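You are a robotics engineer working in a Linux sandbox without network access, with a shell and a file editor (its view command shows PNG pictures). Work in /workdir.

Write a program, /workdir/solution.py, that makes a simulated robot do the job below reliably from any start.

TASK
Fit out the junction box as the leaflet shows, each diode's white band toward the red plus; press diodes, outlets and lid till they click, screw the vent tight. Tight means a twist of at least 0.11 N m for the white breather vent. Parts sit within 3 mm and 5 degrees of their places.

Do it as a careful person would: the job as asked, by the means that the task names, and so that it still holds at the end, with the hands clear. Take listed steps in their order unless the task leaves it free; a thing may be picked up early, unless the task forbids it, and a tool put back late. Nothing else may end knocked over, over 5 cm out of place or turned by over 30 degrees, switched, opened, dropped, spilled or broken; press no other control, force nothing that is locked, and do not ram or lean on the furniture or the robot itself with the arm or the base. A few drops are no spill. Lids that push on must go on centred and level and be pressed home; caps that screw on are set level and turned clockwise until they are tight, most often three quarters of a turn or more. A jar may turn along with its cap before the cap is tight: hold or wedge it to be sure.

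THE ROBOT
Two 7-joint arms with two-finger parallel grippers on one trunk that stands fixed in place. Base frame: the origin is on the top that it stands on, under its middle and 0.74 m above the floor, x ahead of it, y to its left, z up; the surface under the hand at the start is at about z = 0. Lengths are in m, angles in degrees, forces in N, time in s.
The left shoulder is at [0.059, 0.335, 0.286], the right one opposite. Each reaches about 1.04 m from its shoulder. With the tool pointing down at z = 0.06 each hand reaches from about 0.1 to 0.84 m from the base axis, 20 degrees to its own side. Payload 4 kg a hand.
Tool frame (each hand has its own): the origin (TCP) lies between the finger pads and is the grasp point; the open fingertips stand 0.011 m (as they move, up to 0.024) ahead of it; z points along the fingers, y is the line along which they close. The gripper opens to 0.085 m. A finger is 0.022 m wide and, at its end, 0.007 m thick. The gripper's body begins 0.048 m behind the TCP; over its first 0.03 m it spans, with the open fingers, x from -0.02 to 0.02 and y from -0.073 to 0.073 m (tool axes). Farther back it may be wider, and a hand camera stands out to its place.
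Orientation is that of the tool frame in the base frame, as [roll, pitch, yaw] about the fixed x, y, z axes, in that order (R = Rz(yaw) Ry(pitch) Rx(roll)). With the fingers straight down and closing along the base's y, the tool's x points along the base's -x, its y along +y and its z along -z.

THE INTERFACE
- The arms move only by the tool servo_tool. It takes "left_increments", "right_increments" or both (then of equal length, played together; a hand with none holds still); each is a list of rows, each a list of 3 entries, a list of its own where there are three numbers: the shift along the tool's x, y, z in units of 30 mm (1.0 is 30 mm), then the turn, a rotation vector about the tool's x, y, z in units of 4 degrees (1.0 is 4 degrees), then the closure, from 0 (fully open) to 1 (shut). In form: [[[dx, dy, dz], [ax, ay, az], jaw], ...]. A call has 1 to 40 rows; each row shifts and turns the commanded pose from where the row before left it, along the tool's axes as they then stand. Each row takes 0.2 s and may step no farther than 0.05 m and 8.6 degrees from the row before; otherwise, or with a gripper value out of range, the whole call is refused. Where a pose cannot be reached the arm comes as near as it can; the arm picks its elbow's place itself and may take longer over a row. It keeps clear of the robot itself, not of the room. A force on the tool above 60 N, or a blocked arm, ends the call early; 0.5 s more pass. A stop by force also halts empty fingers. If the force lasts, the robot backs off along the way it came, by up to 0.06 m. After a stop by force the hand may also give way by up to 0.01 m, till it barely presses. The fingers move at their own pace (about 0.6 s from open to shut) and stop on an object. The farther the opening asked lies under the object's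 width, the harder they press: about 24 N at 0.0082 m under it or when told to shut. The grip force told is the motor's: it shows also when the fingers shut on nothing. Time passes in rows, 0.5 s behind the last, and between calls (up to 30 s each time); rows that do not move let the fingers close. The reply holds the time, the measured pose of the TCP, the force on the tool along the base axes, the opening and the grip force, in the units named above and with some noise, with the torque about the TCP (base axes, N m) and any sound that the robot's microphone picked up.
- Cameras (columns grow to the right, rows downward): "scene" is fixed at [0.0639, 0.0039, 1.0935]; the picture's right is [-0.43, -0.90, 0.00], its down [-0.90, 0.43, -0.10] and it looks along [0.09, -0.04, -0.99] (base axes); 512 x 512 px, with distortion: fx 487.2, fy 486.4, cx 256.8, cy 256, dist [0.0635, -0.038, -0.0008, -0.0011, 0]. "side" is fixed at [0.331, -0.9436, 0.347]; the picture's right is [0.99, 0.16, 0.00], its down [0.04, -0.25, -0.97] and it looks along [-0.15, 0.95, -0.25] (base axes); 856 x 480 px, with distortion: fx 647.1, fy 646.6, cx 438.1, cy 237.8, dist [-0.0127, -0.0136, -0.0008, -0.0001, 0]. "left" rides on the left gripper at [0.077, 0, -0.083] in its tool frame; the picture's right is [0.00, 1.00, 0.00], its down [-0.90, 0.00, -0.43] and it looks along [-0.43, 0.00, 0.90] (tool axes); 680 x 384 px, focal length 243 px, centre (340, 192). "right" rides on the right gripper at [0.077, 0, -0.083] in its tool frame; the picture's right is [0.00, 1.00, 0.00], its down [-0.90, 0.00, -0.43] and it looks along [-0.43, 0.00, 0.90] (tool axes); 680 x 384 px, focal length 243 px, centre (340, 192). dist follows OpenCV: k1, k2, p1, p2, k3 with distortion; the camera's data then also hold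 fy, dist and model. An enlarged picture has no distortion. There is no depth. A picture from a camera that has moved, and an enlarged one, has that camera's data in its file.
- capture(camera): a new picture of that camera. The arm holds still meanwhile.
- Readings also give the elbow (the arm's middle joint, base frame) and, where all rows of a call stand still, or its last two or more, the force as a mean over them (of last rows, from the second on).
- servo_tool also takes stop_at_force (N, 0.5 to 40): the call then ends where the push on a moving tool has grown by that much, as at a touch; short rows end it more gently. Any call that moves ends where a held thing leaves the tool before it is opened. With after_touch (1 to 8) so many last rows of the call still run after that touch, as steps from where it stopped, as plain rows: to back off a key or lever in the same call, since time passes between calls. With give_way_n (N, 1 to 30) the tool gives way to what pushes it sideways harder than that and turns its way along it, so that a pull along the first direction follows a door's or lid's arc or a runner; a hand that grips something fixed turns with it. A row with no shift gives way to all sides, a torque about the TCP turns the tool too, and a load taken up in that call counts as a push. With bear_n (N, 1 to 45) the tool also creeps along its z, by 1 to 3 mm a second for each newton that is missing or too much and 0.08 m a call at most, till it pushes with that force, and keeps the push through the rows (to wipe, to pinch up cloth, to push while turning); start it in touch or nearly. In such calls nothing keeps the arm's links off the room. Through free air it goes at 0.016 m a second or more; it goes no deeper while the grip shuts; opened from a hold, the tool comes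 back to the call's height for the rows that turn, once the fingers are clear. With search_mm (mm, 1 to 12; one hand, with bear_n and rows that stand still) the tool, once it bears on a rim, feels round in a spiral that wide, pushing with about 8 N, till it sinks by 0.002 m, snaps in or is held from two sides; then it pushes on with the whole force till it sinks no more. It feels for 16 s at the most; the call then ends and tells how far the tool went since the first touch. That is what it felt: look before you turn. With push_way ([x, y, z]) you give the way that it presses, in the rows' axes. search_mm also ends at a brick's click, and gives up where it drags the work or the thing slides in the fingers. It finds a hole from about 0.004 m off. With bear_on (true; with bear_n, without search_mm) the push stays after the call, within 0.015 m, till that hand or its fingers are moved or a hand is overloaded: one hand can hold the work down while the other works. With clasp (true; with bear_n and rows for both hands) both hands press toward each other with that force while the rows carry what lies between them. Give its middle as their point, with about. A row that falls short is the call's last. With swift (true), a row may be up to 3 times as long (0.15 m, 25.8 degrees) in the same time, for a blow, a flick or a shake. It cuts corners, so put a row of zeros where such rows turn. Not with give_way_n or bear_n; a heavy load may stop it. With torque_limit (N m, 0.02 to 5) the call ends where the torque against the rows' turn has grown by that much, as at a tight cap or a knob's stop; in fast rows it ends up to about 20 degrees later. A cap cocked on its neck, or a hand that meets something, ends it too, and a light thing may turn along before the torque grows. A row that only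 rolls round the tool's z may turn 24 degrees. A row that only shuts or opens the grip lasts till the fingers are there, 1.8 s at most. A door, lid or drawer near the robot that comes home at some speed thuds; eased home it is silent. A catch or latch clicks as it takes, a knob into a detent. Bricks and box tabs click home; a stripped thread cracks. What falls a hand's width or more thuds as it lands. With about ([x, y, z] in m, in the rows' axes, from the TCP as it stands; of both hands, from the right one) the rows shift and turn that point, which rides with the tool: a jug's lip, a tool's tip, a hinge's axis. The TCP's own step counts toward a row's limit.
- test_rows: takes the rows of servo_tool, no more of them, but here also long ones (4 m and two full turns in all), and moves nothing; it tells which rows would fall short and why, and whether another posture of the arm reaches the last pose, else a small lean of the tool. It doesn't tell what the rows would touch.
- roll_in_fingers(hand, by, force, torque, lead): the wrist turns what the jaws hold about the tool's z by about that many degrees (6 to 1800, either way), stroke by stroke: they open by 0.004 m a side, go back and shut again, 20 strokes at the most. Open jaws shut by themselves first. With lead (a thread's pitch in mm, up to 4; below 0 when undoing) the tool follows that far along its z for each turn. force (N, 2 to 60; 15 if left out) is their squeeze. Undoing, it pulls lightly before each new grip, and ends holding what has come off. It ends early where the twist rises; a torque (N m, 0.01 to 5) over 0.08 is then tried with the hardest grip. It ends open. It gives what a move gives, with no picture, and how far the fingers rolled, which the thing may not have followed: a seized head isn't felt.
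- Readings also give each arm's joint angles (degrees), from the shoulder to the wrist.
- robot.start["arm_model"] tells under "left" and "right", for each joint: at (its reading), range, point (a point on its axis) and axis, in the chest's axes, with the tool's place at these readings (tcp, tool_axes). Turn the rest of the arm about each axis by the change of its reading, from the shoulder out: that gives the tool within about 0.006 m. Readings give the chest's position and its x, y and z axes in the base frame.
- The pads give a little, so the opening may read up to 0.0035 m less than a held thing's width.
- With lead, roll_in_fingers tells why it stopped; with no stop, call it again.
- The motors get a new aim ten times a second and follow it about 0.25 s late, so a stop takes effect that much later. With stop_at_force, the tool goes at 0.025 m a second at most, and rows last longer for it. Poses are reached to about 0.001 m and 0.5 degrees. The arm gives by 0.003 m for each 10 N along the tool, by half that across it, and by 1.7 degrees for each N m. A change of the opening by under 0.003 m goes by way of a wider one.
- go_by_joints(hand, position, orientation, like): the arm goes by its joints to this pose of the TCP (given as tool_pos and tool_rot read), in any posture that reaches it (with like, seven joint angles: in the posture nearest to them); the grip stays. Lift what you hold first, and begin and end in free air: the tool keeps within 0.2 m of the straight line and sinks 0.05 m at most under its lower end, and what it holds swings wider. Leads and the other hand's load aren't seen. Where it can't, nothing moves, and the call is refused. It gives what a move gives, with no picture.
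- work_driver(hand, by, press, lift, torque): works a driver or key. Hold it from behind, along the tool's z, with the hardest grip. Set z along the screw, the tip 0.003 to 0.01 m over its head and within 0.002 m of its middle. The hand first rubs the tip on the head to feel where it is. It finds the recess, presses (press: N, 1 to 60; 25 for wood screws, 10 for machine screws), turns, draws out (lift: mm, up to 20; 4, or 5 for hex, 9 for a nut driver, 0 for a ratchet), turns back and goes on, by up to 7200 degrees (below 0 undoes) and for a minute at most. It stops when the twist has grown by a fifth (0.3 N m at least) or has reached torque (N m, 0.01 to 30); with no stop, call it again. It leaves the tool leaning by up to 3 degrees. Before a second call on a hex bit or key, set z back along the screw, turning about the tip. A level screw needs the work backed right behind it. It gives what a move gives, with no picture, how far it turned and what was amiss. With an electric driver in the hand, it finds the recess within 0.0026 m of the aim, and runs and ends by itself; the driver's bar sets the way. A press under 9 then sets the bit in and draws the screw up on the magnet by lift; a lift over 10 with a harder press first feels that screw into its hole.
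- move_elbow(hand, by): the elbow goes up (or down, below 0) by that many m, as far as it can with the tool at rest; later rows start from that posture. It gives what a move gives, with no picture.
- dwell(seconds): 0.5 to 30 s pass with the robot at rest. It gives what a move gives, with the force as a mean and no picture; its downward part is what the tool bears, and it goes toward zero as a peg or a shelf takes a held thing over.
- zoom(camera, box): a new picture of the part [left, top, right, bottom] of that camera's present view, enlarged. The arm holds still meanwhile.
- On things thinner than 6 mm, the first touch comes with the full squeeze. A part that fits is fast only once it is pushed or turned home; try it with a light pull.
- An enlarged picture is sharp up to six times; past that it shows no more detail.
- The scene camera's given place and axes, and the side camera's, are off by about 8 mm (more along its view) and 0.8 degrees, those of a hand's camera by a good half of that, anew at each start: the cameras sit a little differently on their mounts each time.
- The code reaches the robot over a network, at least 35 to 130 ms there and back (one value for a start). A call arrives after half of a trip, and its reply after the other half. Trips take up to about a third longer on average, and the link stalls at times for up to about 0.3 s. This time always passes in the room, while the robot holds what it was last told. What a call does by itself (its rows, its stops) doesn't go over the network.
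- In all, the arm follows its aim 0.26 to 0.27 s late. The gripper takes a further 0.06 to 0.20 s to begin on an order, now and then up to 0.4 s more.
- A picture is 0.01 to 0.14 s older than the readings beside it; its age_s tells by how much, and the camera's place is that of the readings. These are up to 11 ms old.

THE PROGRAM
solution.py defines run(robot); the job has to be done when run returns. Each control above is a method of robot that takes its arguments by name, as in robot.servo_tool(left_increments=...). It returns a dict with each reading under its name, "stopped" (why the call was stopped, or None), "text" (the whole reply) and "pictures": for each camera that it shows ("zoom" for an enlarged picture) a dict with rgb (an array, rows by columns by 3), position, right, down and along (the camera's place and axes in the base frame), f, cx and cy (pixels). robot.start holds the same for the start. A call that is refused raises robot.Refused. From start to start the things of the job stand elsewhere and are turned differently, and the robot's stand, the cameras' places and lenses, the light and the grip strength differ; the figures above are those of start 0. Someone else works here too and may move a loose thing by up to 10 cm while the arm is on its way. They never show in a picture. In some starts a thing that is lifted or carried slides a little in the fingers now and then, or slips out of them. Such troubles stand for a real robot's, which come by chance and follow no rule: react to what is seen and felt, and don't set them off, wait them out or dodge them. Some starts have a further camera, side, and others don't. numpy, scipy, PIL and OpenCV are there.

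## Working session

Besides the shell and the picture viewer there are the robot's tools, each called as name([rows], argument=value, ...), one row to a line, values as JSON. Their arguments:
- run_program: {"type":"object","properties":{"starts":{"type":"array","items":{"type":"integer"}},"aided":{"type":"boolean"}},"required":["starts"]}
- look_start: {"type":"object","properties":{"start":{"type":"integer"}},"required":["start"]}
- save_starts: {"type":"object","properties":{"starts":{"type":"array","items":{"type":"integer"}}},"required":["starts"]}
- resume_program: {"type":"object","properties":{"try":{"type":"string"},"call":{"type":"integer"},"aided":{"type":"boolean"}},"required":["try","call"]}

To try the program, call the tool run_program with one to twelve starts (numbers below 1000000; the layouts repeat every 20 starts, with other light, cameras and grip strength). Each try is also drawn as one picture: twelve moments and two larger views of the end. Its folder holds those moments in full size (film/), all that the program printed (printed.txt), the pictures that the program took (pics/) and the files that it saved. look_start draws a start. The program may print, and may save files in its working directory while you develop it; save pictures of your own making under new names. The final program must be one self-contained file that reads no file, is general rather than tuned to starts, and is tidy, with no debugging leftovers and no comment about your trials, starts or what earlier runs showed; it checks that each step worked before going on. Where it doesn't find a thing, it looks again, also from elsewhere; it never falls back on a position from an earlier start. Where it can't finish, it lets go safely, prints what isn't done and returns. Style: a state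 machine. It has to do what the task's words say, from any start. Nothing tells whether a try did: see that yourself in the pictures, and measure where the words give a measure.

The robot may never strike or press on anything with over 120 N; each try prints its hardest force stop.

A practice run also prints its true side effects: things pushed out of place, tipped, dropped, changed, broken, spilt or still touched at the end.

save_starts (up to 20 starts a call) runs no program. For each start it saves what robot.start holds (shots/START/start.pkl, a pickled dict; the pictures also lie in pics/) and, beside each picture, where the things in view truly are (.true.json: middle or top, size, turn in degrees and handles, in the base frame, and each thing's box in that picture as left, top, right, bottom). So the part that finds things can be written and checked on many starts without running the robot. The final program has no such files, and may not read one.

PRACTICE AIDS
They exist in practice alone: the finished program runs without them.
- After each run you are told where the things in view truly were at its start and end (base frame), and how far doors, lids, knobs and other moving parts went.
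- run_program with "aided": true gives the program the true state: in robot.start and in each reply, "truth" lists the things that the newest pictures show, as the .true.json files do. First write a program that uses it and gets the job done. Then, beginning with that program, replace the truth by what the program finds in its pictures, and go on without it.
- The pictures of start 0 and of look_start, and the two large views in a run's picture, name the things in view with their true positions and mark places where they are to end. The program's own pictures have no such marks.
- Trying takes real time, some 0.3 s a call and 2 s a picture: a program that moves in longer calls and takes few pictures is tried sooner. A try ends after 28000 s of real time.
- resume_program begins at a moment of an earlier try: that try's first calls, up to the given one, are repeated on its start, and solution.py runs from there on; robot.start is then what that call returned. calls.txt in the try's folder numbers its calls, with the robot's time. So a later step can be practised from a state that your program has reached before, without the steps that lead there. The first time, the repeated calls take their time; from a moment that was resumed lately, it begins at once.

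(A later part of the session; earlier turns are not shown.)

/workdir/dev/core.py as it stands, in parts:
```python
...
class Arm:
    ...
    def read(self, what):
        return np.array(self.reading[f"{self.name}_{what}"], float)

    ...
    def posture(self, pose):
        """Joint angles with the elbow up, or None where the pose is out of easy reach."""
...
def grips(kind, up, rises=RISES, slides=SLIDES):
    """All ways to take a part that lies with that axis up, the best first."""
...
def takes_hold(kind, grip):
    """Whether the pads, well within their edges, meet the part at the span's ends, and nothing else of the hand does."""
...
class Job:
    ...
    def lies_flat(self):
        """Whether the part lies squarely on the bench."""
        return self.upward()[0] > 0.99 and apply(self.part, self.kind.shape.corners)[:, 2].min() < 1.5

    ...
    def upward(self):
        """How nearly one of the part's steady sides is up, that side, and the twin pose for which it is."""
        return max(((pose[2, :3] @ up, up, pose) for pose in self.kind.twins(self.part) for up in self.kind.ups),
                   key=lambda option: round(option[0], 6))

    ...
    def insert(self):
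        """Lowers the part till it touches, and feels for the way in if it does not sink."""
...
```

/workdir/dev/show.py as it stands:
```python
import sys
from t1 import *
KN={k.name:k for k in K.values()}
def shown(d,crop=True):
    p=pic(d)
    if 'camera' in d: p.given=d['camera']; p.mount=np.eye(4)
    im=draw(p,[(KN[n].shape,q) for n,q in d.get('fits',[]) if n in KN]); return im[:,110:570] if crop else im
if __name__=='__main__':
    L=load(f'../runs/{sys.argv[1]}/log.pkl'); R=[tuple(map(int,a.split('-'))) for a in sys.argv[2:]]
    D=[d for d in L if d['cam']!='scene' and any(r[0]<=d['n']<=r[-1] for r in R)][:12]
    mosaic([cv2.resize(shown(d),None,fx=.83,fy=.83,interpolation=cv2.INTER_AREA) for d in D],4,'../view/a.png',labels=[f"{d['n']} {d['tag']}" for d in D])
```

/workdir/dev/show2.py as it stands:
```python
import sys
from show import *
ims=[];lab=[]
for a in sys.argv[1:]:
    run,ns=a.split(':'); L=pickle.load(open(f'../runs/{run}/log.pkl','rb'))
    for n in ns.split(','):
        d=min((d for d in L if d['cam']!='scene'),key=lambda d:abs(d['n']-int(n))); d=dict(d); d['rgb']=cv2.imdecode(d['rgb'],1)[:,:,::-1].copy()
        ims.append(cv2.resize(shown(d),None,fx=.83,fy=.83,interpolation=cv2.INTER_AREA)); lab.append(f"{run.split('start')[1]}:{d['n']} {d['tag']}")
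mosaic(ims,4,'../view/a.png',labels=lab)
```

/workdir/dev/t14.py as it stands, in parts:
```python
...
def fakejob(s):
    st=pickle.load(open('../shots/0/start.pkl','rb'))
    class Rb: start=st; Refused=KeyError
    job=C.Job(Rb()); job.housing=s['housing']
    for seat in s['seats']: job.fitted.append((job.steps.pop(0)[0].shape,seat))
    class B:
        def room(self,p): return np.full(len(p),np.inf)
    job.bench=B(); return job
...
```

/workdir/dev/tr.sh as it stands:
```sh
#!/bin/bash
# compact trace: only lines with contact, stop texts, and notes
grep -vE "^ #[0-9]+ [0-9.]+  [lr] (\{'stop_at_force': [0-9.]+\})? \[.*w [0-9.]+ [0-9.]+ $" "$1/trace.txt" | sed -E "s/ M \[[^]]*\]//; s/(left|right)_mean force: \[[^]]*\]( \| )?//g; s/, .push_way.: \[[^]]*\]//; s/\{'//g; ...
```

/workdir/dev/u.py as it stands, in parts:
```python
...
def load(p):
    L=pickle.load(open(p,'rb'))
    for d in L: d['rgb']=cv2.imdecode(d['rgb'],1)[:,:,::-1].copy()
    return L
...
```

```bash
cd /workdir && dev/tr.sh runs/021_start23 170 | awk '/FIND blue outlet call 493/{p=1} p' | grep -E "locate|rummage|grip|SETBACK|^== SET" | head -34; cd dev; python3 - <<'E'
import pickle,numpy as np
L=pickle.load(open('../runs/021_start23/log.pkl','rb')); last=None
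for d in L:
    if d['n']>420:
        for t in d['truth'] or []:
            if 'blue cable' in t['name']:
                k=((np.array(t['centre'])*1000).round().tolist(),t.get('tilt'))
                if k!=last and d['tag'] in('find','check'): print(d['n'],k,end='; ')
                last=k
E
OMP_NUM_THREADS=1 python3 show2.py 021_start23:422,423,442,499,509,513,522,545
```

```text
   locate blue outlet [(0.48 [196.0 80.6 11.1] [0.06 1.0 0.0]) (0.29 [203.7 76.2 20.0] [0.02 0.0 -1.0])]
   rummage #499 blue outlet 30 [(0.74 [204.0 75.0 12.0] [0.1 0.99 -0.03]) (0.73 [204.0 75.0 12.0] [0.1 0.99 -0.02])]
   grip right 17.8 29.8 50.0 [0.0 1.0 0.0]
== SET_DOWN blue outlet call 509 cpu 260
   locate blue outlet [(0.65 [166.3 197.6 11.0] [0.08 1.0 -0.01]) (0.31 [174.3 195.0 19.9] [0.03 0.0 -1.0])]
   grip right 17.8 29.8 50.0 [0.0 1.0 0.0]
== SET_DOWN blue outlet call 532 cpu 263
   locate blue outlet [(0.35 [294.3 134.0 0.1] [0.05 0.0 1.0]) (0.21 [293.9 132.8 19.9] [0.03 0.01 -1.0])]
   rummage #545 blue outlet 30 [(0.75 [296.0 133.0 11.0] [0.09 1.0 -0.02]) (0.75 [296.0 133.0 11.0] [0.09 1.0 -0.02])]
   grip right 17.8 29.8 50.0 [0.0 1.0 0.0]
== SET_DOWN blue outlet call 555 cpu 290
   locate blue outlet [(0.66 [149.7 -27.3 11.2] [0.08 1.0 0.0]) (0.38 [158.1 -30.0 20.2] [0.06 -0.0 -1.0])]
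   grip left 17.8 29.8 50.0 [0.0 1.0 0.0]
== SET_DOWN blue outlet call 581 cpu 293
   locate blue outlet [(0.59 [185.5 -196.4 11.1] [0.08 1.0 0.0]) (0.41 [176.0 -196.8 0.0] [0.05 0.0 1.0])]
   rummage #594 blue outlet 30 [(0.7 [176.0 -195.0 11.0] [0.1 1.0 -0.0]) (0.7 [176.0 -195.0 11.0] [0.1 1.0 0.0])]
   grip left 17.8 29.8 50.0 [0.0 1.0 0.0]
== SET_DOWN blue outlet call 604 cpu 311
   locate blue outlet [(0.52 [277.8 -245.9 11.1] [0.08 1.0 -0.01]) (0.36 [280.7 -254.6 0.1] [0.06 -0.01 1.0])]
   rummage #617 blue outlet 30 [(0.71 [279.0 -256.0 11.0] [0.1 0.99 -0.04]) (0.71 [279.0 -256.0 11.0] [0.1 0.99 -0.04])]
   grip left 17.8 29.8 56.0 [0.0 1.0 0.0]
== SET_DOWN blue outlet call 627 cpu 329
   locate blue outlet [(0.63 [291.2 -89.1 11.1] [0.07 1.0 -0.0]) (0.34 [282.5 -91.6 -0.0] [0.03 -0.0 1.0])]
   grip left 17.8 29.8 50.0 [0.0 1.0 0.0]
== SET_DOWN blue outlet call 650 cpu 334
   locate blue outlet [(0.56 [284.7 240.2 11.1] [0.08 1.0 -0.0]) (0.36 [293.8 239.7 20.2] [0.06 -0.01 -1.0])]
   rummage #663 blue outlet 30 [(0.69 [295.0 239.0 11.0] [0.1 0.99 -0.03]) (0.69 [295.0 239.0 11.0] [0.1 0.99 -0.03])]
   grip left 17.8 29.8 50.0 [0.0 1.0 0.0]
== SET_DOWN blue outlet call 673 cpu 353
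!! SETBACK there is no room to set the part down
== SET_DOWN blue outlet call 675 cpu 361
!! SETBACK there is no room to set the part down
== SET_DOWN blue outlet call 677 cpu 368
!! SETBACK there is no room to set the part down
442 ([228.0, -118.0, 10.0], 176); 496 ([205.0, 75.0, 11.0], 90); 519 ([176.0, 194.0, 11.0], 90); 542 ([296.0, 134.0, 11.0], 90); 565 ([159.0, -31.0, 11.0], 90); 591 ([175.0, -195.0, 11.0], 90); 614 ([279.0, -256.0, 11.0], 90); 637 ([281.0, -91.0, 11.0], 90); 660 ([295.0, 239.0, 11.0], 90); 
```

View /workdir/view/a.png

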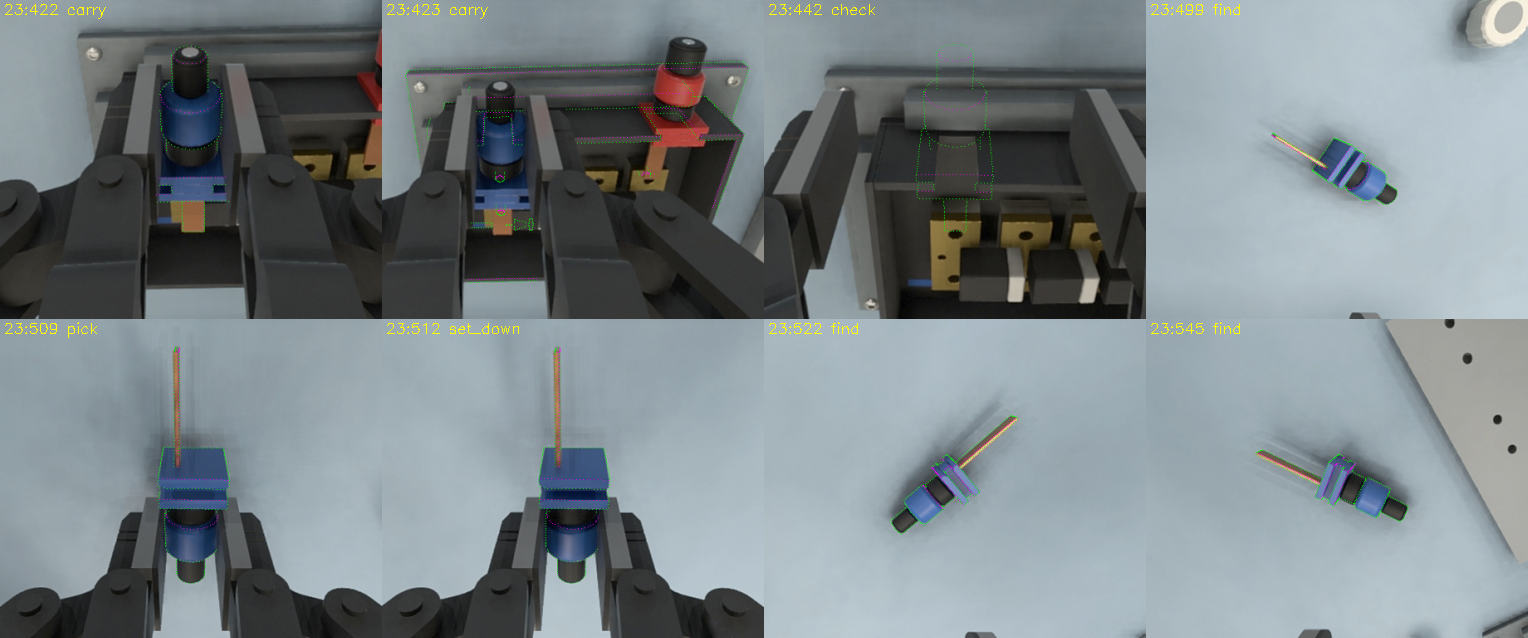

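```bash
cd /workdir && cat > dev/ins.py <<'E'
import re,glob,sys
for f in sorted(glob.glob('/workdir/runs/0*/trace.txt')):
    run=f.split('/')[-2]
    if run[:3]<sys.argv[2]: continue
    L=open(f).read().split('\n')
    for i,l in enumerate(L):
        if l.startswith('== INSERT') and sys.argv[1] in l:
            o=[run.replace('start',''),l.split()[2][:4]]; 
            for x in L[i-9:i]:
                if 'fit housing' in x: v=eval(re.search(r'\[.*\]',x)[0]); o.append('h(%.1f %.1f)'%(v[0],v[1]))
            for x in L[i-1:]:
                if x.startswith(('== CHECK','== RECOVER','== SCREW')): break
                if x.startswith('== PRESS'): o.append('PRESS')
                if x.startswith('   off'): v=eval(x[7:]); o.append('(%.1f %.1f %.1f)'%tuple(v[:3]))
                if 'search_mm' in x: o.append('S')
                if 'heard' in x: o.append('*')
                if x.startswith('!!'): o.append(x)
            o.insert(2,L[i+1].split()[2] if L[i+1].startswith(' #') else '')
            if len(sys.argv)<4 or sum(x[0]=='(' for x in o if x)>2: print(' '.join(o))
E
python3 dev/ins.py outlet 015; for k in terminal diode lid vent; do python3 dev/ins.py $k 015 | wc -l;  python3 dev/ins.py $k 015 odd; done
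cd dev; cat > q.py <<'E'
from t14 import *
S=pickle.load(open('../runs/021_start23/snaps.pkl','rb')); s=S[522]; job=fakejob(s); job.part=s['part']
print(job.lies_flat(),job.upward()[:2])
for g in C.grips(job.kind,job.upward()[1]):
    if g.next_up[2]>0 and g.cost<17 and g.cost in (0,4,16): t=job.part@g.pose; print(g.cost,C.takes_hold(job.kind,g),job.room(t,85).round(1),job.room(t,77).round(1),[a.posture(t) is not None for a in job.arms],end='; ')
S=pickle.load(open('../runs/021_start27/snaps.pkl','rb')); s=S[max(k for k in S if S[k]['state'] in('nudge','recover'))]; job=fakejob(s); job.part=s['part']; print(job.part.round(2))
for g in C.grips(job.kind,job.upward()[1],[0],[0]):
    if g.opening==29.8 and g.cost>=50: t=job.part@g.pose; print(g.cost,job.room(t,g.opening).round(1),[(a.posture(t) is not None) for a in job.arms],end='; ')
E
OMP_NUM_THREADS=1 python3 q.py
```

```text
015_0 red r h(-0.1 -0.4) (0.2 0.1 22.3) (0.8 0.2 13.2) S (0.9 0.1 4.6) PRESS *
015_0 blue l h(0.1 0.1) (0.2 0.2 22.8) * (-0.0 -0.2 -1.0) PRESS
015_16 red l h(-0.1 -0.3) (-0.4 0.3 22.6) (0.3 0.8 7.7) PRESS *
015_16 blue l h(0.1 0.0) (0.2 -0.1 22.8) (0.6 -0.7 18.7) S * (-0.8 0.8 -1.5) PRESS
015_2 red r h(-0.1 0.5) (-0.3 0.1 22.2) * (-0.4 0.5 -0.9) PRESS
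015_2 blue l h(-0.4 0.9) (-0.2 -0.3 22.9) (1.7 -1.5 19.3) S (0.6 -2.5 12.3) !! SETBACK the blue outlet does not go in
015_2 blue l h(1.1 -0.7) (-0.2 -0.2 22.3) (0.9 -0.4 4.4) PRESS *
015_4 red l h(0.8 0.0) (-0.1 0.4 23.5) * (0.2 0.1 -0.7) PRESS
015_4 blue l h(-0.0 -1.1) (0.4 0.2 23.5) * (-0.1 0.2 -0.9) PRESS
015_5 red r h(-0.2 -0.3) (0.2 -0.5 22.3) (0.1 0.5 16.4) S (-0.1 0.4 7.2) PRESS *
015_5 blue l h(0.2 -0.2) (-0.1 0.0 22.6) (0.8 -0.6 19.3) S (-1.2 -1.4 9.5) !! SETBACK the blue outlet does not go in
015_5 blue l h(0.4 0.2) (0.5 -0.1 23.1) (0.2 0.0 6.7) PRESS *
015_7 red r h(0.8 0.4) (0.1 0.2 22.5) (-0.3 0.9 19.8) S * (-1.1 -0.9 -1.3) PRESS
015_7 blue r h(-0.1 0.1) (0.3 -0.1 22.8) * (-0.3 -0.0 -0.6) PRESS
020_0 red l h(0.6 -0.7) (0.3 0.2 22.4) (-0.2 -0.3 -0.3) *
020_0 blue r h(0.6 -0.2) (-0.0 0.6 21.9) * (0.4 0.1 -0.4)
020_14 red r h(-0.4 -0.1) (-0.1 0.3 22.4) (-0.2 0.9 18.5) S (-1.6 0.9 9.9) S (-2.6 0.1 2.7) PRESS *
020_14 blue r h(0.5 -0.2) (0.4 -0.2 23.3) * (0.6 0.7 -0.6)
021_22 red r h(-0.1 -0.6) (-0.5 -0.1 22.5) * (0.4 0.3 -0.7)
021_22 blue l h(0.3 0.2) (0.8 0.2 21.6) (1.2 -1.1 18.8) S (0.3 -0.3 2.7) PRESS *
021_23 red r h(0.2 0.4) (-0.3 -0.2 23.1) (0.5 -0.6 19.3) S * (-1.4 -0.1 -2.4)
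021_23 blue l h(-0.6 -0.0) (-0.1 -0.1 22.6) (0.2 -0.7 18.4) S (-0.7 -0.5 5.6) S (-0.9 1.9 3.0) PRESS
021_24 red l h(-0.2 0.1) (-0.3 0.0 22.6) (-0.1 0.6 13.2) S * (0.1 -0.1 -0.9)
021_24 blue l h(-0.2 0.7) (0.3 0.3 22.7) (1.0 -0.0 18.9) S * (0.7 -0.8 -1.6)
113
015_16 term l h(0.2 -0.3) (0.4 0.2 9.4) (-0.4 -0.3 6.0) S (-0.2 1.1 0.3)
019_1 term l h(0.1 0.2) (-0.5 0.0 9.7) (-1.2 0.1 7.0) S (0.6 0.7 -0.1)
019_13 term l h(-0.0 -0.6) (0.4 0.6 8.6) (-0.4 0.7 6.6) S (-0.5 0.3 -1.4)
019_4 term r h(-0.1 0.2) (1.3 -0.2 9.5) (3.1 0.3 6.8) S (-0.8 -0.4 -0.4)
019_4 term l h(-0.3 0.0) (-0.3 -3.1 10.3) (0.7 -4.0 7.0) S (5.0 -3.7 7.1) S (8.6 -1.8 7.2) S (1.3 -8.2 7.0) !! SETBACK the terminal block does not go in
019_6 term r h(-0.5 -0.6) (-1.9 -0.4 9.6) (-1.4 0.2 6.8) S (-0.1 -0.4 -0.2)
59
015_0 diod r h(0.6 0.6) (0.4 -0.1 9.0) (0.1 0.5 4.1) S * (-0.2 0.7 -0.1) PRESS
015_0 diod r h(-0.4 -0.3) (-0.2 -0.4 9.6) (-0.2 0.1 4.2) S * (-0.3 0.4 -0.2) PRESS
015_0 diod r h(0.4 0.4) (-0.2 0.0 9.1) (-0.1 0.7 4.2) S * (-0.1 0.1 0.2) PRESS
015_16 diod l h(-0.3 -0.2) (0.3 -0.0 10.0) (1.0 1.1 5.6) S * (0.7 1.4 -0.2) PRESS
015_16 diod l h(0.3 0.7) (0.9 0.1 9.7) (0.1 -0.7 5.9) S * (-0.1 -1.2 0.0) PRESS
015_16 diod l h(0.2 -0.3) (-0.2 -0.3 10.1) (-0.1 -0.6 5.3) S * (-0.2 -0.7 0.1) PRESS
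015_18 diod r h(0.1 0.8) (0.3 0.0 9.4) (0.4 0.1 6.1) S * (0.2 -0.1 0.0) PRESS
015_18 diod r h(0.5 -0.3) (-0.4 0.3 9.3) (0.1 0.3 4.3) S * (-0.2 0.4 0.1) PRESS
015_2 diod l h(0.7 -0.3) (0.1 0.1 10.2) (0.4 -0.2 4.0) S * (-0.0 -0.2 0.0) PRESS
015_2 diod l h(-0.5 0.4) (0.4 -0.1 9.8) (0.1 -0.5 5.2) S * (0.5 -0.5 0.1) PRESS
015_2 diod l h(0.1 -0.2) (0.2 -0.1 9.2) (0.4 -0.4 6.5) S * (-0.5 1.4 -0.1) PRESS
015_4 diod r h(-0.3 0.8) (0.4 0.2 9.8) (0.7 0.3 4.8) S * (0.6 0.0 -0.3) PRESS
015_4 diod r h(-0.8 0.1) (-0.2 0.5 9.6) (-0.1 0.5 6.4) S * (-0.0 -0.1 0.3) PRESS
015_5 diod r h(-0.1 0.4) (0.5 -0.1 9.3) (-0.4 -0.2 6.9) S * (-1.2 1.6 0.0) PRESS
015_5 diod r h(-0.4 0.5) (-0.4 -0.2 9.4) (-0.0 0.1 4.3) S * (0.1 0.7 0.2) PRESS
015_5 diod r h(0.0 -0.1) (-0.3 -0.5 9.6) (-0.3 -0.2 4.5) S * (-0.0 -0.1 0.2) PRESS
015_7 diod r h(0.2 0.1) (-0.6 0.1 9.4) (-0.2 0.2 6.3) S * (0.0 -0.3 0.3) PRESS
015_7 diod r h(-0.6 -0.2) (0.2 -0.4 8.9) (-0.5 0.2 4.1) S * (-0.2 0.3 -0.4) PRESS
015_8 diod l h(0.1 0.0) (0.2 -0.1 10.2) (-0.2 -0.4 4.3) S * (-0.2 -0.3 -0.0) PRESS
015_8 diod l h(0.1 -0.3) (-0.1 -0.3 9.8) (-0.2 -0.7 6.4) S * (-0.6 1.0 -0.3) PRESS
015_8 diod l h(-0.4 -0.2) (-0.3 -0.3 10.3) (-0.4 -0.7 6.7) S * (-0.2 -0.5 0.5) PRESS
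015_9 diod r h(0.5 0.2) (-0.3 0.5 9.7) (-0.1 1.9 6.7) S * (-0.8 -0.9 -0.4) PRESS
015_9 diod l h(-0.7 -0.3) (0.1 1.0 10.4) (0.0 0.4 4.1) S * (0.2 0.7 -0.1) PRESS
020_0 diod l h(0.7 -0.3) (-0.4 -0.0 9.6) (-0.2 -0.4 4.1) S * (-0.3 -0.6 0.0)
020_0 diod l h(-0.6 0.2) (0.1 -0.1 9.3) (0.2 -0.8 4.4) S * (0.4 -0.8 0.2)
020_0 diod l h(-0.2 0.3) (0.2 0.1 9.4) (0.5 -0.6 5.4) S * (0.5 -0.6 0.1)
020_14 diod r h(-0.1 -0.2) (0.4 -0.7 9.4) (0.1 -1.0 7.0) S * (-0.1 1.6 0.2)
020_14 diod r h(-0.1 1.1) (-0.1 -0.2 9.2) (-0.5 -0.4 6.8) S * (-0.1 0.6 -0.1)
020_15 diod r h(0.5 -0.5) (-0.3 -0.2 9.1) (-0.7 0.2 5.9) S * (-0.4 0.4 0.1)
020_17 diod r h(0.5 0.1) (0.1 0.3 8.0) (0.1 0.6 5.5) S * (0.3 0.9 -0.1)
020_17 diod r h(-0.3 0.2) (-0.1 0.5 8.8) (-0.0 1.4 4.8) S * (-0.1 1.2 -0.0)
020_2 diod r h(0.3 -0.7) (0.1 0.2 9.6) (0.3 0.5 5.8) S * (0.1 0.8 0.1)
020_2 diod r h(-0.1 0.5) (0.2 -0.5 10.4) (0.3 0.2 4.6) S * (0.1 0.5 0.1)
020_3 diod l h(-0.2 -0.7) (0.2 0.2 10.2) (-0.4 0.3 4.2) S * (-0.3 -0.3 0.0)
020_8 diod l h(0.3 -1.2) (0.4 -0.3 9.6) (0.1 0.1 6.6) S * (0.3 0.1 0.5)
020_8 diod l h(-0.2 1.3) (-0.4 0.0 10.1) (0.1 -0.2 6.1) S * (0.4 -0.4 0.2)
021_22 diod l h(-0.1 -0.3) (0.8 -0.4 9.0) (0.1 -0.8 6.8) S * (0.8 1.5 -0.2)
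021_22 diod l h(0.4 0.7) (-0.1 0.1 8.6) (0.1 -0.6 6.4) S * (0.2 1.2 -0.1)
021_22 diod l h(0.1 -0.2) (0.2 -0.4 10.5) (0.4 -0.3 6.6) S * (0.2 0.2 -0.0)
021_23 diod r h(-0.1 -0.1) (-0.4 -0.3 8.7) (-0.0 0.2 4.1) S * (-0.1 0.1 0.0)
021_23 diod r h(-0.1 -0.1) (0.3 0.1 9.8) (0.3 0.3 5.0) S * (0.1 0.2 -0.5)
021_24 diod l h(-0.1 -0.6) (-0.2 0.5 8.8) (-0.1 0.7 5.8) S * (-0.3 0.1 0.1)
021_24 diod r h(0.2 -0.5) (-0.1 0.4 9.7) (0.0 0.6 5.2) S * (0.2 1.1 -0.1)
021_27 diod r h(-0.1 0.1) (0.5 -0.2 9.8) (0.3 0.4 6.7) S * (0.1 0.1 0.5)
021_28 diod l h(-0.6 0.0) (-0.0 -0.2 9.5) (0.1 -1.0 7.9) S * (-0.5 2.0 1.0)
021_28 diod l h(0.2 0.5) (0.5 -0.9 10.5) (0.2 -0.8 7.2) S * (-0.1 0.7 0.3)
021_31 diod l h(-0.6 0.3) (0.3 -0.3 10.0) (0.4 -0.2 4.5) S * (0.7 -0.1 -0.4)
021_31 diod l h(0.4 0.1) (0.4 0.0 10.0) (-0.1 -0.4 4.8) S * (-0.0 -0.2 -0.2)
021_31 diod l h(0.1 -0.5) (0.1 -0.4 9.7) (0.2 -0.9 6.5) S * (-0.9 0.9 -0.2)
9
7
015_0 vent r h(0.2 0.4) (-0.0 0.5 8.9) (-0.2 -0.2 5.1) S (0.6 0.1 4.8)
016_0 vent r h(-0.2 0.3) (-0.1 -0.0 12.1) (-0.2 0.2 11.9) S (-0.8 0.0 4.9)
True (np.float64(0.9966989920388393), array([0., 1., 0.]))
0.0 False -0.5 -7.4 [False, True]; 0.0 False 0.8 -7.7 [True, True]; 4.0 False 7.4 0.6 [False, True]; 4.0 False 8.7 0.3 [True, True]; 16.0 False 15.4 8.6 [False, True]; 16.0 False 16.7 8.3 [True, True]; [[  0.34   0.94  -0.01  93.1 ]
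 [ -0.94   0.34   0.02 -31.99]
 [  0.02   0.     1.     0.08]
 [  0.     0.     0.     1.  ]]
50.0 -22.9 [True, True]; 50.0 -22.9 [True, True]; 56.0 -12.1 [False, False]; 56.0 -33.3 [False, True]; 56.0 -33.3 [False, True]; 56.0 -12.1 [True, False]; 62.0 -5.8 [False, False]; 62.0 -33.2 [False, True]; 62.0 -33.2 [False, False]; 62.0 -5.8 [True, False]; 67.0 2.6 [False, False]; 67.0 -33.2 [False, True]; 67.0 -33.2 [False, False]; 67.0 2.6 [False, False]; 73.0 5.2 [False, False]; 73.0 -33.2 [False, False]; 73.0 -33.2 [False, False]; 73.0 5.2 [False, False]; 
```

```bash
cd /workdir && grep -A0 -E "^== PICK red|grip .* (78|17.8)" runs/015_start7/trace.txt; dev/tr.sh runs/021_start31 190 | awk '/DROPPED/{n++} n>1' | grep -E "locate|rummage|grip|SETBACK|^== " | head -40; echo; dev/tr.sh runs/021_start28 190 | awk '/DROPPED/{n++} n>0' | grep -vE "^ #.*  [lr]  \[.*w 8[45]" | head -90
```

```text
== PICK red outlet call 260 cpu 56
--
   grip right 78 85.0 67.0 [0.0, 0.0, 1.0]
--
== PICK red outlet call 283 cpu 59
--
   grip right 17.8 29.8 0.0 None
--
   grip right 17.8 29.8 0.0 None
!! SETBACK on purpose
== RECOVER red outlet call 724 cpu 392
== FIND red outlet call 726 cpu 392
   locate red outlet [(0.27 [300.6 -19.2 11.0] [0.07 -1.0 -0.0]) (0.26 [303.5 -10.5 -0.1] [0.04 -0.0 1.0])]
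   rummage #732 red outlet 90 [(0.64 [302.0 -10.0 14.0] [0.19 -0.95 -0.26]) (0.64 [302.0 -10.0 14.0] [0.19 -0.95 -0.26])]
   locate red outlet [(0.33 [298.6 -21.1 10.9] [0.05 -1.0 -0.01]) (0.33 [301.9 -13.9 -0.1] [0.06 -0.0 1.0])]
   rummage #738 red outlet 30 [(0.79 [301.0 -11.0 14.0] [0.18 -0.92 -0.36]) (0.79 [301.0 -11.0 14.0] [0.18 -0.92 -0.35])]
== PICK red outlet call 738 cpu 458
   grip left 78 85.0 62.0 [-0.0 -1.0 -0.0]
== SET_DOWN red outlet call 748 cpu 459
== FIND red outlet call 755 cpu 459
   locate red outlet [(0.62 [295.2 -144.1 11.1] [0.06 -1.0 0.0]) (0.36 [296.0 -135.5 20.0] [0.02 -0.01 -1.0])]
== PICK red outlet call 761 cpu 461
   grip left 17.8 29.8 50.0 [-0.0 -1.0 -0.0]
== SET_DOWN red outlet call 771 cpu 461
== FIND red outlet call 778 cpu 462
   locate red outlet [(0.46 [244.5 89.0 10.9] [0.03 -1.0 -0.01]) (0.35 [225.1 94.2 10.9] [0.03 1.0 -0.01])]
   rummage #787 red outlet 30 [(0.59 [235.0 91.0 12.0] [0.1 -1.0 -0.02]) (0.58 [235.0 91.0 12.0] [0.1 -1.0 -0.02])]
== PICK red outlet call 787 cpu 477
   grip right 17.8 29.8 50.0 [-0.0 -1.0 -0.0]
== SET_DOWN red outlet call 797 cpu 478
== FIND red outlet call 804 cpu 478
   locate red outlet [(0.68 [169.7 178.5 11.1] [0.08 -1.0 0.01]) (0.47 [160.8 181.2 0.2] [0.06 0.0 1.0])]
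== PICK red outlet call 810 cpu 480
   grip right 17.8 29.8 50.0 [-0.0 -1.0 -0.0]
== SET_DOWN red outlet call 820 cpu 480
== FIND red outlet call 827 cpu 481
   locate red outlet [(0.59 [277.8 200.2 11.0] [0.07 -1.0 -0.01]) (0.36 [279.6 208.9 20.0] [0.04 0.01 -1.0])]
   rummage #833 red outlet 30 [(0.62 [279.0 210.0 11.0] [0.09 -1.0 -0.03]) (0.62 [279.0 210.0 11.0] [0.09 -1.0 -0.03])]
== PICK red outlet call 833 cpu 493
   grip right 78 85.0 54.0 [-0.0 -1.0 -0.0]
== SET_DOWN red outlet call 843 cpu 494
== FIND red outlet call 850 cpu 494
   locate red outlet [(0.64 [406.4 -129.9 11.1] [0.06 -1.0 -0.01]) (0.39 [413.7 -134.8 19.9] [0.02 0.0 -1.0])]
== PICK red outlet call 856 cpu 495
   grip right 17.8 29.8 50.0 [-0.0 -1.0 -0.0]
== SET_DOWN red outlet call 866 cpu 496
== FIND red outlet call 874 cpu 496
   locate red outlet [(0.7 [339.7 -230.0 10.9] [0.07 -1.0 -0.01]) (0.43 [338.9 -238.8 -0.0] [0.04 -0.0 1.0])]
== PICK red outlet call 880 cpu 498

   DROPPED at [24.26 -39.49 0.0]
!! SETBACK on purpose
== RECOVER diode call 178 cpu 60
 #179 276.4  l  [403.2 -21.1 99.2] F [0.3 -0.1 0.1] w 0.0 22.5 
== FIND diode call 180 cpu 60
   locate diode [(0.72 [300.1 56.9 0.1] [0.0 0.01 1.0]) (0.46 [284.5 61.6 6.9] [1.0 -0.01 -0.03])]
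   rummage #186 diode 90 [(0.82 [300.0 57.0 10.0] [0.01 -0.04 1.0]) (0.82 [300.0 57.0 10.0] [0.01 -0.04 1.0])]
   locate diode [(0.88 [299.8 56.9 -0.2] [-0.01 0.0 1.0]) (0.37 [308.6 50.8 7.0] [-1.0 -0.01 0.01])]
== PICK diode call 192 cpu 110
 #194 326.0  l  [296.9 49.1 92.4] F [0.0 0.7 -0.3] w 19.9 0.0 
   fit diode [-0.15 -0.54 0.02 0.39 -0.37 -0.01] 0.93
   fit diode [-0.08 0.05 0.05 0.21 -0.13 0.1] 0.92
   fit diode [-0.23 -0.22 0.03 0.04 -0.07 0.08] 0.92
 #200 331.4  l  [296.4 48.7 38.9] F [-0.9 0.1 0.7] w 13.9 31.6 
   fit diode [-0.14 -0.08 0.06 0.01 -0.37 -0.37] 0.92
   grip left 14 20 33.5 None
== CARRY diode call 202 cpu 112
 #204 341.0  l  [383.5 56.6 82.4] F [0.7 -0.1 -0.3] w 13.9 31.6 
   fit diode [-0.07 2.37 -0.63 3.78 -0.07 0.11] 0.89
   fit housing [-0.58 0.01 0.0 0.0 0.0 -0.09] 0.83
   off [0.86 -0.06 10.68 -0.07 0.08 -0.06]
   off [-0.04 -0.16 9.48 -0.07 0.08 -0.06]
== INSERT diode call 208 cpu 113
 #209 345.5  l saf: 4} [384.7 55.5 59.8] F [0.1 0.5 0.4] w 13.9 31.4 stopped in row 4 : TOUCH
 #210 347.2  l bear_n: 6} [384.8 55.5 59.7] F [-0.6 0.9 5.2] w 13.9 31.9 
   off [0.14 -1.03 7.9 -0.17 0.08 -0.16]
 #211 352.7  l bear_n: 10 search_mm: 3} [384.1 58.7 52.9] F [-0.4 -0.2 1.7] w 13.9 31.6 the left tool went since the first touch: [-0.0007 0.0031 -0.0069] | heard: snap | stopped in row 5 : 
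 #212 354.9  l bear_n: 8} [384.2 58.8 52.7] F [-1.4 1.1 7.3] w 13.9 31.5 
   off [-0.45 2.01 0.97 -0.57 -0.19 -1.02]
 #213 356.5  l  [384.2 58.8 52.7] F [0.2 1.4 -0.1] w 21.9 0.0 
== CHECK diode call 214 cpu 113
   fit diode [-0.23 -0.07 0.13 -0.42 -0.24 -0.14] 0.97
== FIND diode call 215 cpu 113
 #217 364.1  l  [190.9 651.5 228.8] F [-0.4 -0.1 -0.3] w 22.5 0.1 
 #218 365.8 move_elbow l by: 0.3} [190.8 651.8 229.2] F [-0.5 0.2 -0.3] w 22.5 0.0 left hand out of reach approached as far as the arm can: row 1
   locate diode [(0.81 [495.4 78.1 -0.0] [0.0 -0.0 1.0]) (0.42 [502.6 65.8 7.0] [-1.0 0.0 0.0])]
== PICK diode call 233 cpu 133
 #235 396.4  l  [496.0 77.2 88.7] F [1.0 -0.2 0.8] w 25.7 0.0 
   fit diode [0.16 -0.05 -0.08 -0.35 0.11 -0.53] 0.94
   fit diode [-0.03 0.27 -0.06 -0.23 -0.0 0.05] 0.95
   fit diode [0.12 0.15 -0.05 -0.06 0.05 -0.06] 0.96
 #241 402.1  l  [495.4 77.7 33.1] F [-0.4 0.3 0.0] w 13.9 31.7 
   fit diode [0.07 -0.09 0.02 -0.26 0.65 -0.21] 0.87
   grip left 14 26 0.0 None
== CARRY diode call 243 cpu 134
 #245 408.8  l  [383.2 19.3 78.9] F [-0.6 1.1 0.0] w 13.9 31.6 
   fit diode [-0.03 0.27 0.19 1.22 0.49 -0.45] 0.86
   fit housing [0.16 0.45 0.0 0.0 0.0 0.05] 0.82
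   off [0.53 -0.37 9.62 0.21 -0.25 -0.28]
   off [0.44 0.57 9.41 0.11 0.25 0.32]
   off [-0.47 0.46 9.31 0.11 -0.25 -0.28]
   off [0.54 -0.91 10.51 -0.39 -0.25 0.33]
== INSERT diode call 251 cpu 134
 #252 415.6  l saf: 4} [383.5 20.0 53.4] F [0.9 -0.2 0.9] w 13.9 32.0 stopped in row 5 : TOUCH
 #253 417.3  l bear_n: 6} [383.5 19.8 53.3] F [-0.7 0.5 4.3] w 13.9 31.8 
   off [0.23 -0.76 7.21 -0.29 -0.25 0.23]
 #254 422.5  l bear_n: 10 search_mm: 3} [383.0 21.8 46.5] F [0.2 -0.1 0.8] w 13.9 31.8 the left tool went since the first touch: [-0.0009 0.002 -0.0067] | heard: snap | stopped in row 5 : it
 #255 424.6  l bear_n: 8} [383.0 21.6 46.4] F [-0.5 1.1 8.6] w 13.9 31.4 
   off [-0.15 0.69 0.32 -0.89 -0.45 -0.17]
 #256 426.4  l  [383.0 21.7 46.5] F [0.9 0.8 -0.8] w 22.5 0.2 
== CHECK diode call 257 cpu 134
   fit diode [-0.72 0.99 0.06 -0.09 -0.33 0.07] 0.93
== FIND diode call 258 cpu 134
 #260 437.4  l  [188.6 649.5 228.6] F [0.6 0.6 -0.4] w 22.5 0.1 
 #261 438.3 move_elbow l by: 0.3} [188.7 649.7 228.6] F [0.4 -0.3 0.7] w 22.5 0.0 left hand out of reach approached as far as the arm can: row 1
   locate diode [(0.12 [369.4 -309.1 7.0] [1.0 0.0 0.01]) (0.1 [363.9 -317.0 11.5] [-0.0 -1.0 -0.0])]
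   rummage #267 diode 30 [(0.07 [387.0 -277.0 16.0] [0.39 -0.63 -0.67]) (0.05 [384.0 -278.0 18.0] [-0.61 0.74 0.27])]
   locate diode [(0.28 [249.6 179.5 11.5] [0.0 1.0 -0.02]) (0.19 [239.9 182.1 -0.0] [0.0 -0.01 1.0])]
   rummage #273 diode 30 [(0.19 [238.0 182.0 11.0] [-0.05 1.0 0.01]) (0.19 [239.0 180.0 10.0] [-0.28 0.96 0.07])]
 #276 483.5 move_elbow r by: 0.3} [191.0 -651.6 231.1] F [0.5 -0.1 0.3] w 85.3 0.0 right hand out of reach approached as far as the arm can: row 1
   locate diode []
   rummage #291 diode 30 [(-0.35 [331.0 122.0 7.0] [0.0 0.02 1.0]) (-0.37 [330.0 121.0 5.0] [-0.02 -0.17 0.99])]
 #294 529.6 move_elbow r by: 0.3} [192.5 -650.9 230.3] F [0.0 -0.7 0.4] w 85.3 0.1 right hand out of reach approached as far as the arm can: row 1
   locate diode [(0.29 [151.8 -160.1 11.5] [0.0 -1.0 0.0])]
   rummage #300 diode 30 [(-0.11 [183.0 -147.0 22.0] [0.11 -0.94 0.33]) (-0.11 [173.0 -151.0 15.0] [0.02 -0.99 0.11])]
   locate diode [(0.16 [245.6 168.9 11.5] [-0.0 1.0 -0.01]) (0.15 [238.2 181.3 -0.0] [0.0 0.01 1.0])]
   rummage #306 diode 30 [(0.2 [238.0 183.0 11.0] [-0.3 0.94 0.15]) (0.17 [240.0 183.0 12.0] [-0.11 0.99 -0.02])]
 #309 577.9 move_elbow l by: 0.3} [189.2 646.8 228.5] F [-0.5 -0.5 -0.3] w 85.0 0.1 left hand out of reach approached as far as the arm can: row 1
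   locate diode [(0.15 [359.3 -301.3 19.1] [0.01 0.0 -1.0]) (0.12 [368.2 -310.1 7.0] [1.0 0.01 0.0])]
   rummage #315 diode 30 [(0.18 [388.0 -277.0 11.0] [-0.79 0.55 0.26]) (0.07 [384.0 -278.0 18.0] [-0.61 0.75 0.26])]
   locate diode [(0.16 [309.2 -234.9 19.1] [-0.02 0.01 -1.0]) (0.16 [298.4 -226.5 11.4] [0.01 -1.0 -0.02])]
   rummage #321 diode 30 [(0.02 [309.0 -234.0 8.0] [-0.52 -0.19 0.83]) (-0.05 [324.0 -243.0 48.0] [-0.24 -0.86 -0.45])]
   locate diode [(0.16 [318.7 -43.1 0.1] [-0.03 0.0 1.0]) (0.14 [307.0 -42.6 7.0] [1.0 0.0 -0.0])]
   rummage #327 diode 30 [(0.01 [323.0 -21.0 9.0] [-0.01 -0.99 0.16]) (-0.06 [321.0 -27.0 18.0] [-0.27 -0.91 0.31])]
   locate diode [(0.26 [433.7 86.4 19.0] [0.0 -0.01 -1.0]) (0.21 [326.1 88.4 19.0] [0.0 0.0 -1.0])]
   rummage #333 diode 90 [(0.74 [412.0 -28.0 23.0] [0.0 1.0 0.09]) (0.68 [410.0 -29.0 24.0] [-0.32 0.95 0.03])]
   locate diode [(0.19 [428.3 -21.6 -0.0] [0.0 0.01 1.0]) (0.13 [434.6 -28.0 7.0] [-1.0 -0.0 -0.0])]
   rummage #339 diode 30 [(0.76 [412.0 -27.0 22.0] [0.0 1.0 -0.0]) (0.7 [412.0 -26.0 24.0] [-0.01 1.0 0.0])]
== PICK diode call 339 cpu 306
 #341 701.1  r  [398.3 -13.2 100.1] F [0.0 -0.2 -0.1] w 17.3 0.0 
```

```bash
cd /workdir && dev/tr.sh runs/021_start28 170 | awk '/PICK diode call 339/{n++} n>0' | grep -vE "^ #.*  [lr]  \[.*w 8[45]|locate" | head -80; cd dev; python3 - <<'E'
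import pickle,numpy as np
L=pickle.load(open('../runs/021_start28/log.pkl','rb')); last=None
for d in L:
    if d['n']>320:
        for t in d['truth'] or []:
            if 'bypass' in t['name'] and t['centre'][0]>0.39:
                k=((np.array(t['centre'])*1000).round().tolist(),t.get('tilt'))
                if k!=last: print(d['n'],k,end='; ')
                last=k
E
OMP_NUM_THREADS=1 python3 show2.py 021_start28:336,339,346,375,400,420,440,460
```

```text
== PICK diode call 339 cpu 306
 #341 701.1  r  [398.3 -13.2 100.1] F [0.0 -0.2 -0.1] w 17.3 0.0 
   fit diode [0.18 0.04 -0.48 -1.13 -0.92 -0.25] 0.89
   fit diode [-0.02 0.07 -0.01 -0.32 0.18 -0.11] 0.9
   fit diode [-0.05 -0.04 -0.98 0.41 -0.06 0.08] 0.88
 #347 706.8  r  [397.3 -8.4 46.7] F [0.0 0.6 1.4] w 0.1 22.5 
 #348 708.0  r  [397.0 -8.5 46.1] F [0.6 -0.2 1.7] w 16.9 0.2 
!! SETBACK the diode does not come up in the fingers as it should
   grip right 14 17.0 230.0 [0.0 1.0 0.0]
== RECOVER diode call 349 cpu 364
== FIND diode call 350 cpu 364
   rummage #356 diode 30 [(0.65 [415.0 -30.0 22.0] [0.06 1.0 0.04]) (0.63 [418.0 -35.0 22.0] [-0.01 1.0 0.0])]
== PICK diode call 356 cpu 374
   grip right 14 17.0 230.0 [0.0 1.0 0.0]
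== NUDGE diode call 356 cpu 436
 #358 752.6  r  [413.2 -28.8 87.2] F [-0.4 -0.5 0.0] w 0.0 23.7 
 #360 756.7  r saf: 4} [413.8 -29.9 56.7] F [-0.2 -0.4 0.6] w 0.0 21.6 stopped in row 8 : TOUCH
 #361 758.5  r bear_n: 4} [414.0 -29.6 56.6] F [-0.9 -0.3 2.9] w 0.0 21.8 
   drag [-10.94 19.09 0.0]
== FIND diode call 363 cpu 438
   rummage #369 diode 30 [(0.8 [413.0 -18.0 22.0] [0.01 1.0 0.02]) (0.71 [414.0 -18.0 22.0] [0.15 0.99 0.02])]
== PICK diode call 369 cpu 448
   grip right 14 17.0 230.0 [0.0 1.0 0.0]
== NUDGE diode call 369 cpu 521
 #371 770.5  r  [412.9 -20.2 85.4] F [0.6 -0.3 -0.2] w 0.0 24.1 
 #373 775.2  r saf: 4} [414.8 -21.3 56.9] F [-0.1 -0.2 0.9] w 0.0 21.9 stopped in row 9 : TOUCH
 #374 777.2  r bear_n: 4} [415.5 -20.5 56.8] F [-0.6 -0.5 3.9] w 0.0 21.8 
   drag [0.07 22.0 0.0]
== FIND diode call 376 cpu 523
   rummage #382 diode 30 [(0.57 [410.0 1.0 24.0] [-0.38 0.93 -0.02]) (0.55 [413.0 3.0 21.0] [0.01 1.0 0.05])]
== PICK diode call 382 cpu 533
   grip right 14 17.0 230.0 [0.0 1.0 0.0]
== NUDGE diode call 382 cpu 609
 #384 824.4  r  [405.3 -3.8 90.2] F [-0.7 0.6 0.2] w 0.2 25.4 
 #386 830.0  r saf: 4} [404.9 -2.5 56.8] F [-0.7 0.1 0.4] w 0.2 25.5 stopped in row 12 : TOUCH
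 #387 832.2  r bear_n: 4} [405.2 -2.2 56.6] F [-0.7 -0.4 3.6] w 0.2 25.7 
   drag [10.94 -19.09 0.0]
== FIND diode call 389 cpu 610
   rummage #395 diode 30 [(0.67 [414.0 -8.0 21.0] [0.01 1.0 0.01]) (0.55 [412.0 -10.0 23.0] [-0.34 0.94 -0.03])]
== PICK diode call 395 cpu 621
   grip right 14 17.0 230.0 [0.0 1.0 0.0]
== NUDGE diode call 395 cpu 675
 #397 879.7  r  [415.5 -9.3 87.6] F [0.7 -0.1 -0.5] w 0.0 23.4 
 #399 884.1  r saf: 4} [412.9 -11.1 56.7] F [0.4 0.1 1.4] w 0.0 22.1 stopped in row 7 : TOUCH
 #400 886.1  r bear_n: 4} [413.0 -10.7 56.4] F [-1.0 0.1 5.0] w 0.0 21.7 
   drag [-22.0 0.07 0.0]
== FIND diode call 402 cpu 677
   rummage #408 diode 30 [(0.71 [413.0 -6.0 21.0] [0.01 1.0 0.02]) (0.67 [413.0 -6.0 22.0] [0.01 1.0 0.02])]
== PICK diode call 408 cpu 687
   grip right 14 17.0 230.0 [0.0 1.0 0.0]
== NUDGE diode call 408 cpu 738
 #410 930.6  r  [416.3 -3.3 86.4] F [0.0 0.0 -1.1] w 0.0 23.1 
 #412 934.9  r saf: 4} [414.4 -5.1 56.7] F [0.0 -0.3 0.7] w 0.0 22.0 stopped in row 7 : TOUCH
 #413 936.9  r bear_n: 4} [414.5 -4.9 56.5] F [-0.4 0.6 3.0] w 0.0 22.2 
   drag [-0.07 -22.0 0.0]
== FIND diode call 415 cpu 740
   rummage #421 diode 30 [(0.73 [413.0 -27.0 21.0] [0.01 1.0 -0.01]) (0.73 [413.0 -27.0 21.0] [0.01 1.0 -0.02])]
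== PICK diode call 421 cpu 749
   grip right 14 17.0 230.0 [0.0 1.0 0.0]
== NUDGE diode call 421 cpu 811
 #423 982.2  r  [413.9 -28.0 85.8] F [0.3 -0.1 0.4] w 0.0 25.9 
 #425 986.8  r saf: 4} [414.8 -28.2 56.8] F [-0.7 -0.6 1.0] w 0.0 22.1 stopped in row 8 : TOUCH
 #426 988.8  r bear_n: 4} [414.9 -28.0 56.6] F [0.3 -0.6 4.7] w 0.0 22.3 
   drag [0.07 22.0 0.0]
== FIND diode call 428 cpu 814
   rummage #434 diode 30 [(0.59 [414.0 -5.0 21.0] [0.01 1.0 0.01]) (0.54 [411.0 -7.0 23.0] [-0.39 0.92 0.03])]
== PICK diode call 434 cpu 824
   grip right 14 17.0 230.0 [0.0 1.0 0.0]
== NUDGE diode call 434 cpu 885
 #436 1035.6  r  [413.0 -5.1 86.4] F [-0.2 0.3 -0.2] w 0.0 26.1 
 #438 1040.1  r saf: 4} [412.5 -5.0 57.1] F [0.1 -0.7 0.7] w 0.0 21.8 stopped in row 8 : TOUCH
 #439 1042.1  r bear_n: 4} [412.8 -4.7 56.9] F [-0.1 0.1 4.1] w 0.0 22.2 
   drag [-0.07 -22.0 0.0]
== FIND diode call 441 cpu 887
   rummage #447 diode 30 [(0.76 [414.0 -29.0 21.0] [-0.02 1.0 -0.0]) (0.75 [413.0 -29.0 21.0] [-0.03 1.0 -0.01])]
== PICK diode call 447 cpu 897
   grip right 14 17.0 230.0 [0.0 1.0 0.0]
== NUDGE diode call 447 cpu 958
 #449 1088.6  r  [412.3 -29.2 87.2] F [0.3 0.3 -0.9] w 0.0 25.3 
 #451 1093.2  r saf: 4} [413.0 -28.2 56.8] F [0.3 -0.4 1.3] w 0.0 22.8 stopped in row 7 : TOUCH
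321 ([412.0, -27.0, 22.0], 90); 353 ([414.0, -30.0, 22.0], 90); 366 ([412.0, -18.0, 22.0], 90); 379 ([412.0, 3.0, 22.0], 90); 392 ([414.0, -8.0, 22.0], 90); 405 ([413.0, -6.0, 22.0], 90); 418 ([413.0, -26.0, 22.0], 90); 431 ([413.0, -5.0, 22.0], 90); 444 ([414.0, -28.0, 22.0], 90); 457 ([414.0, -8.0, 22.0], 90); 
```

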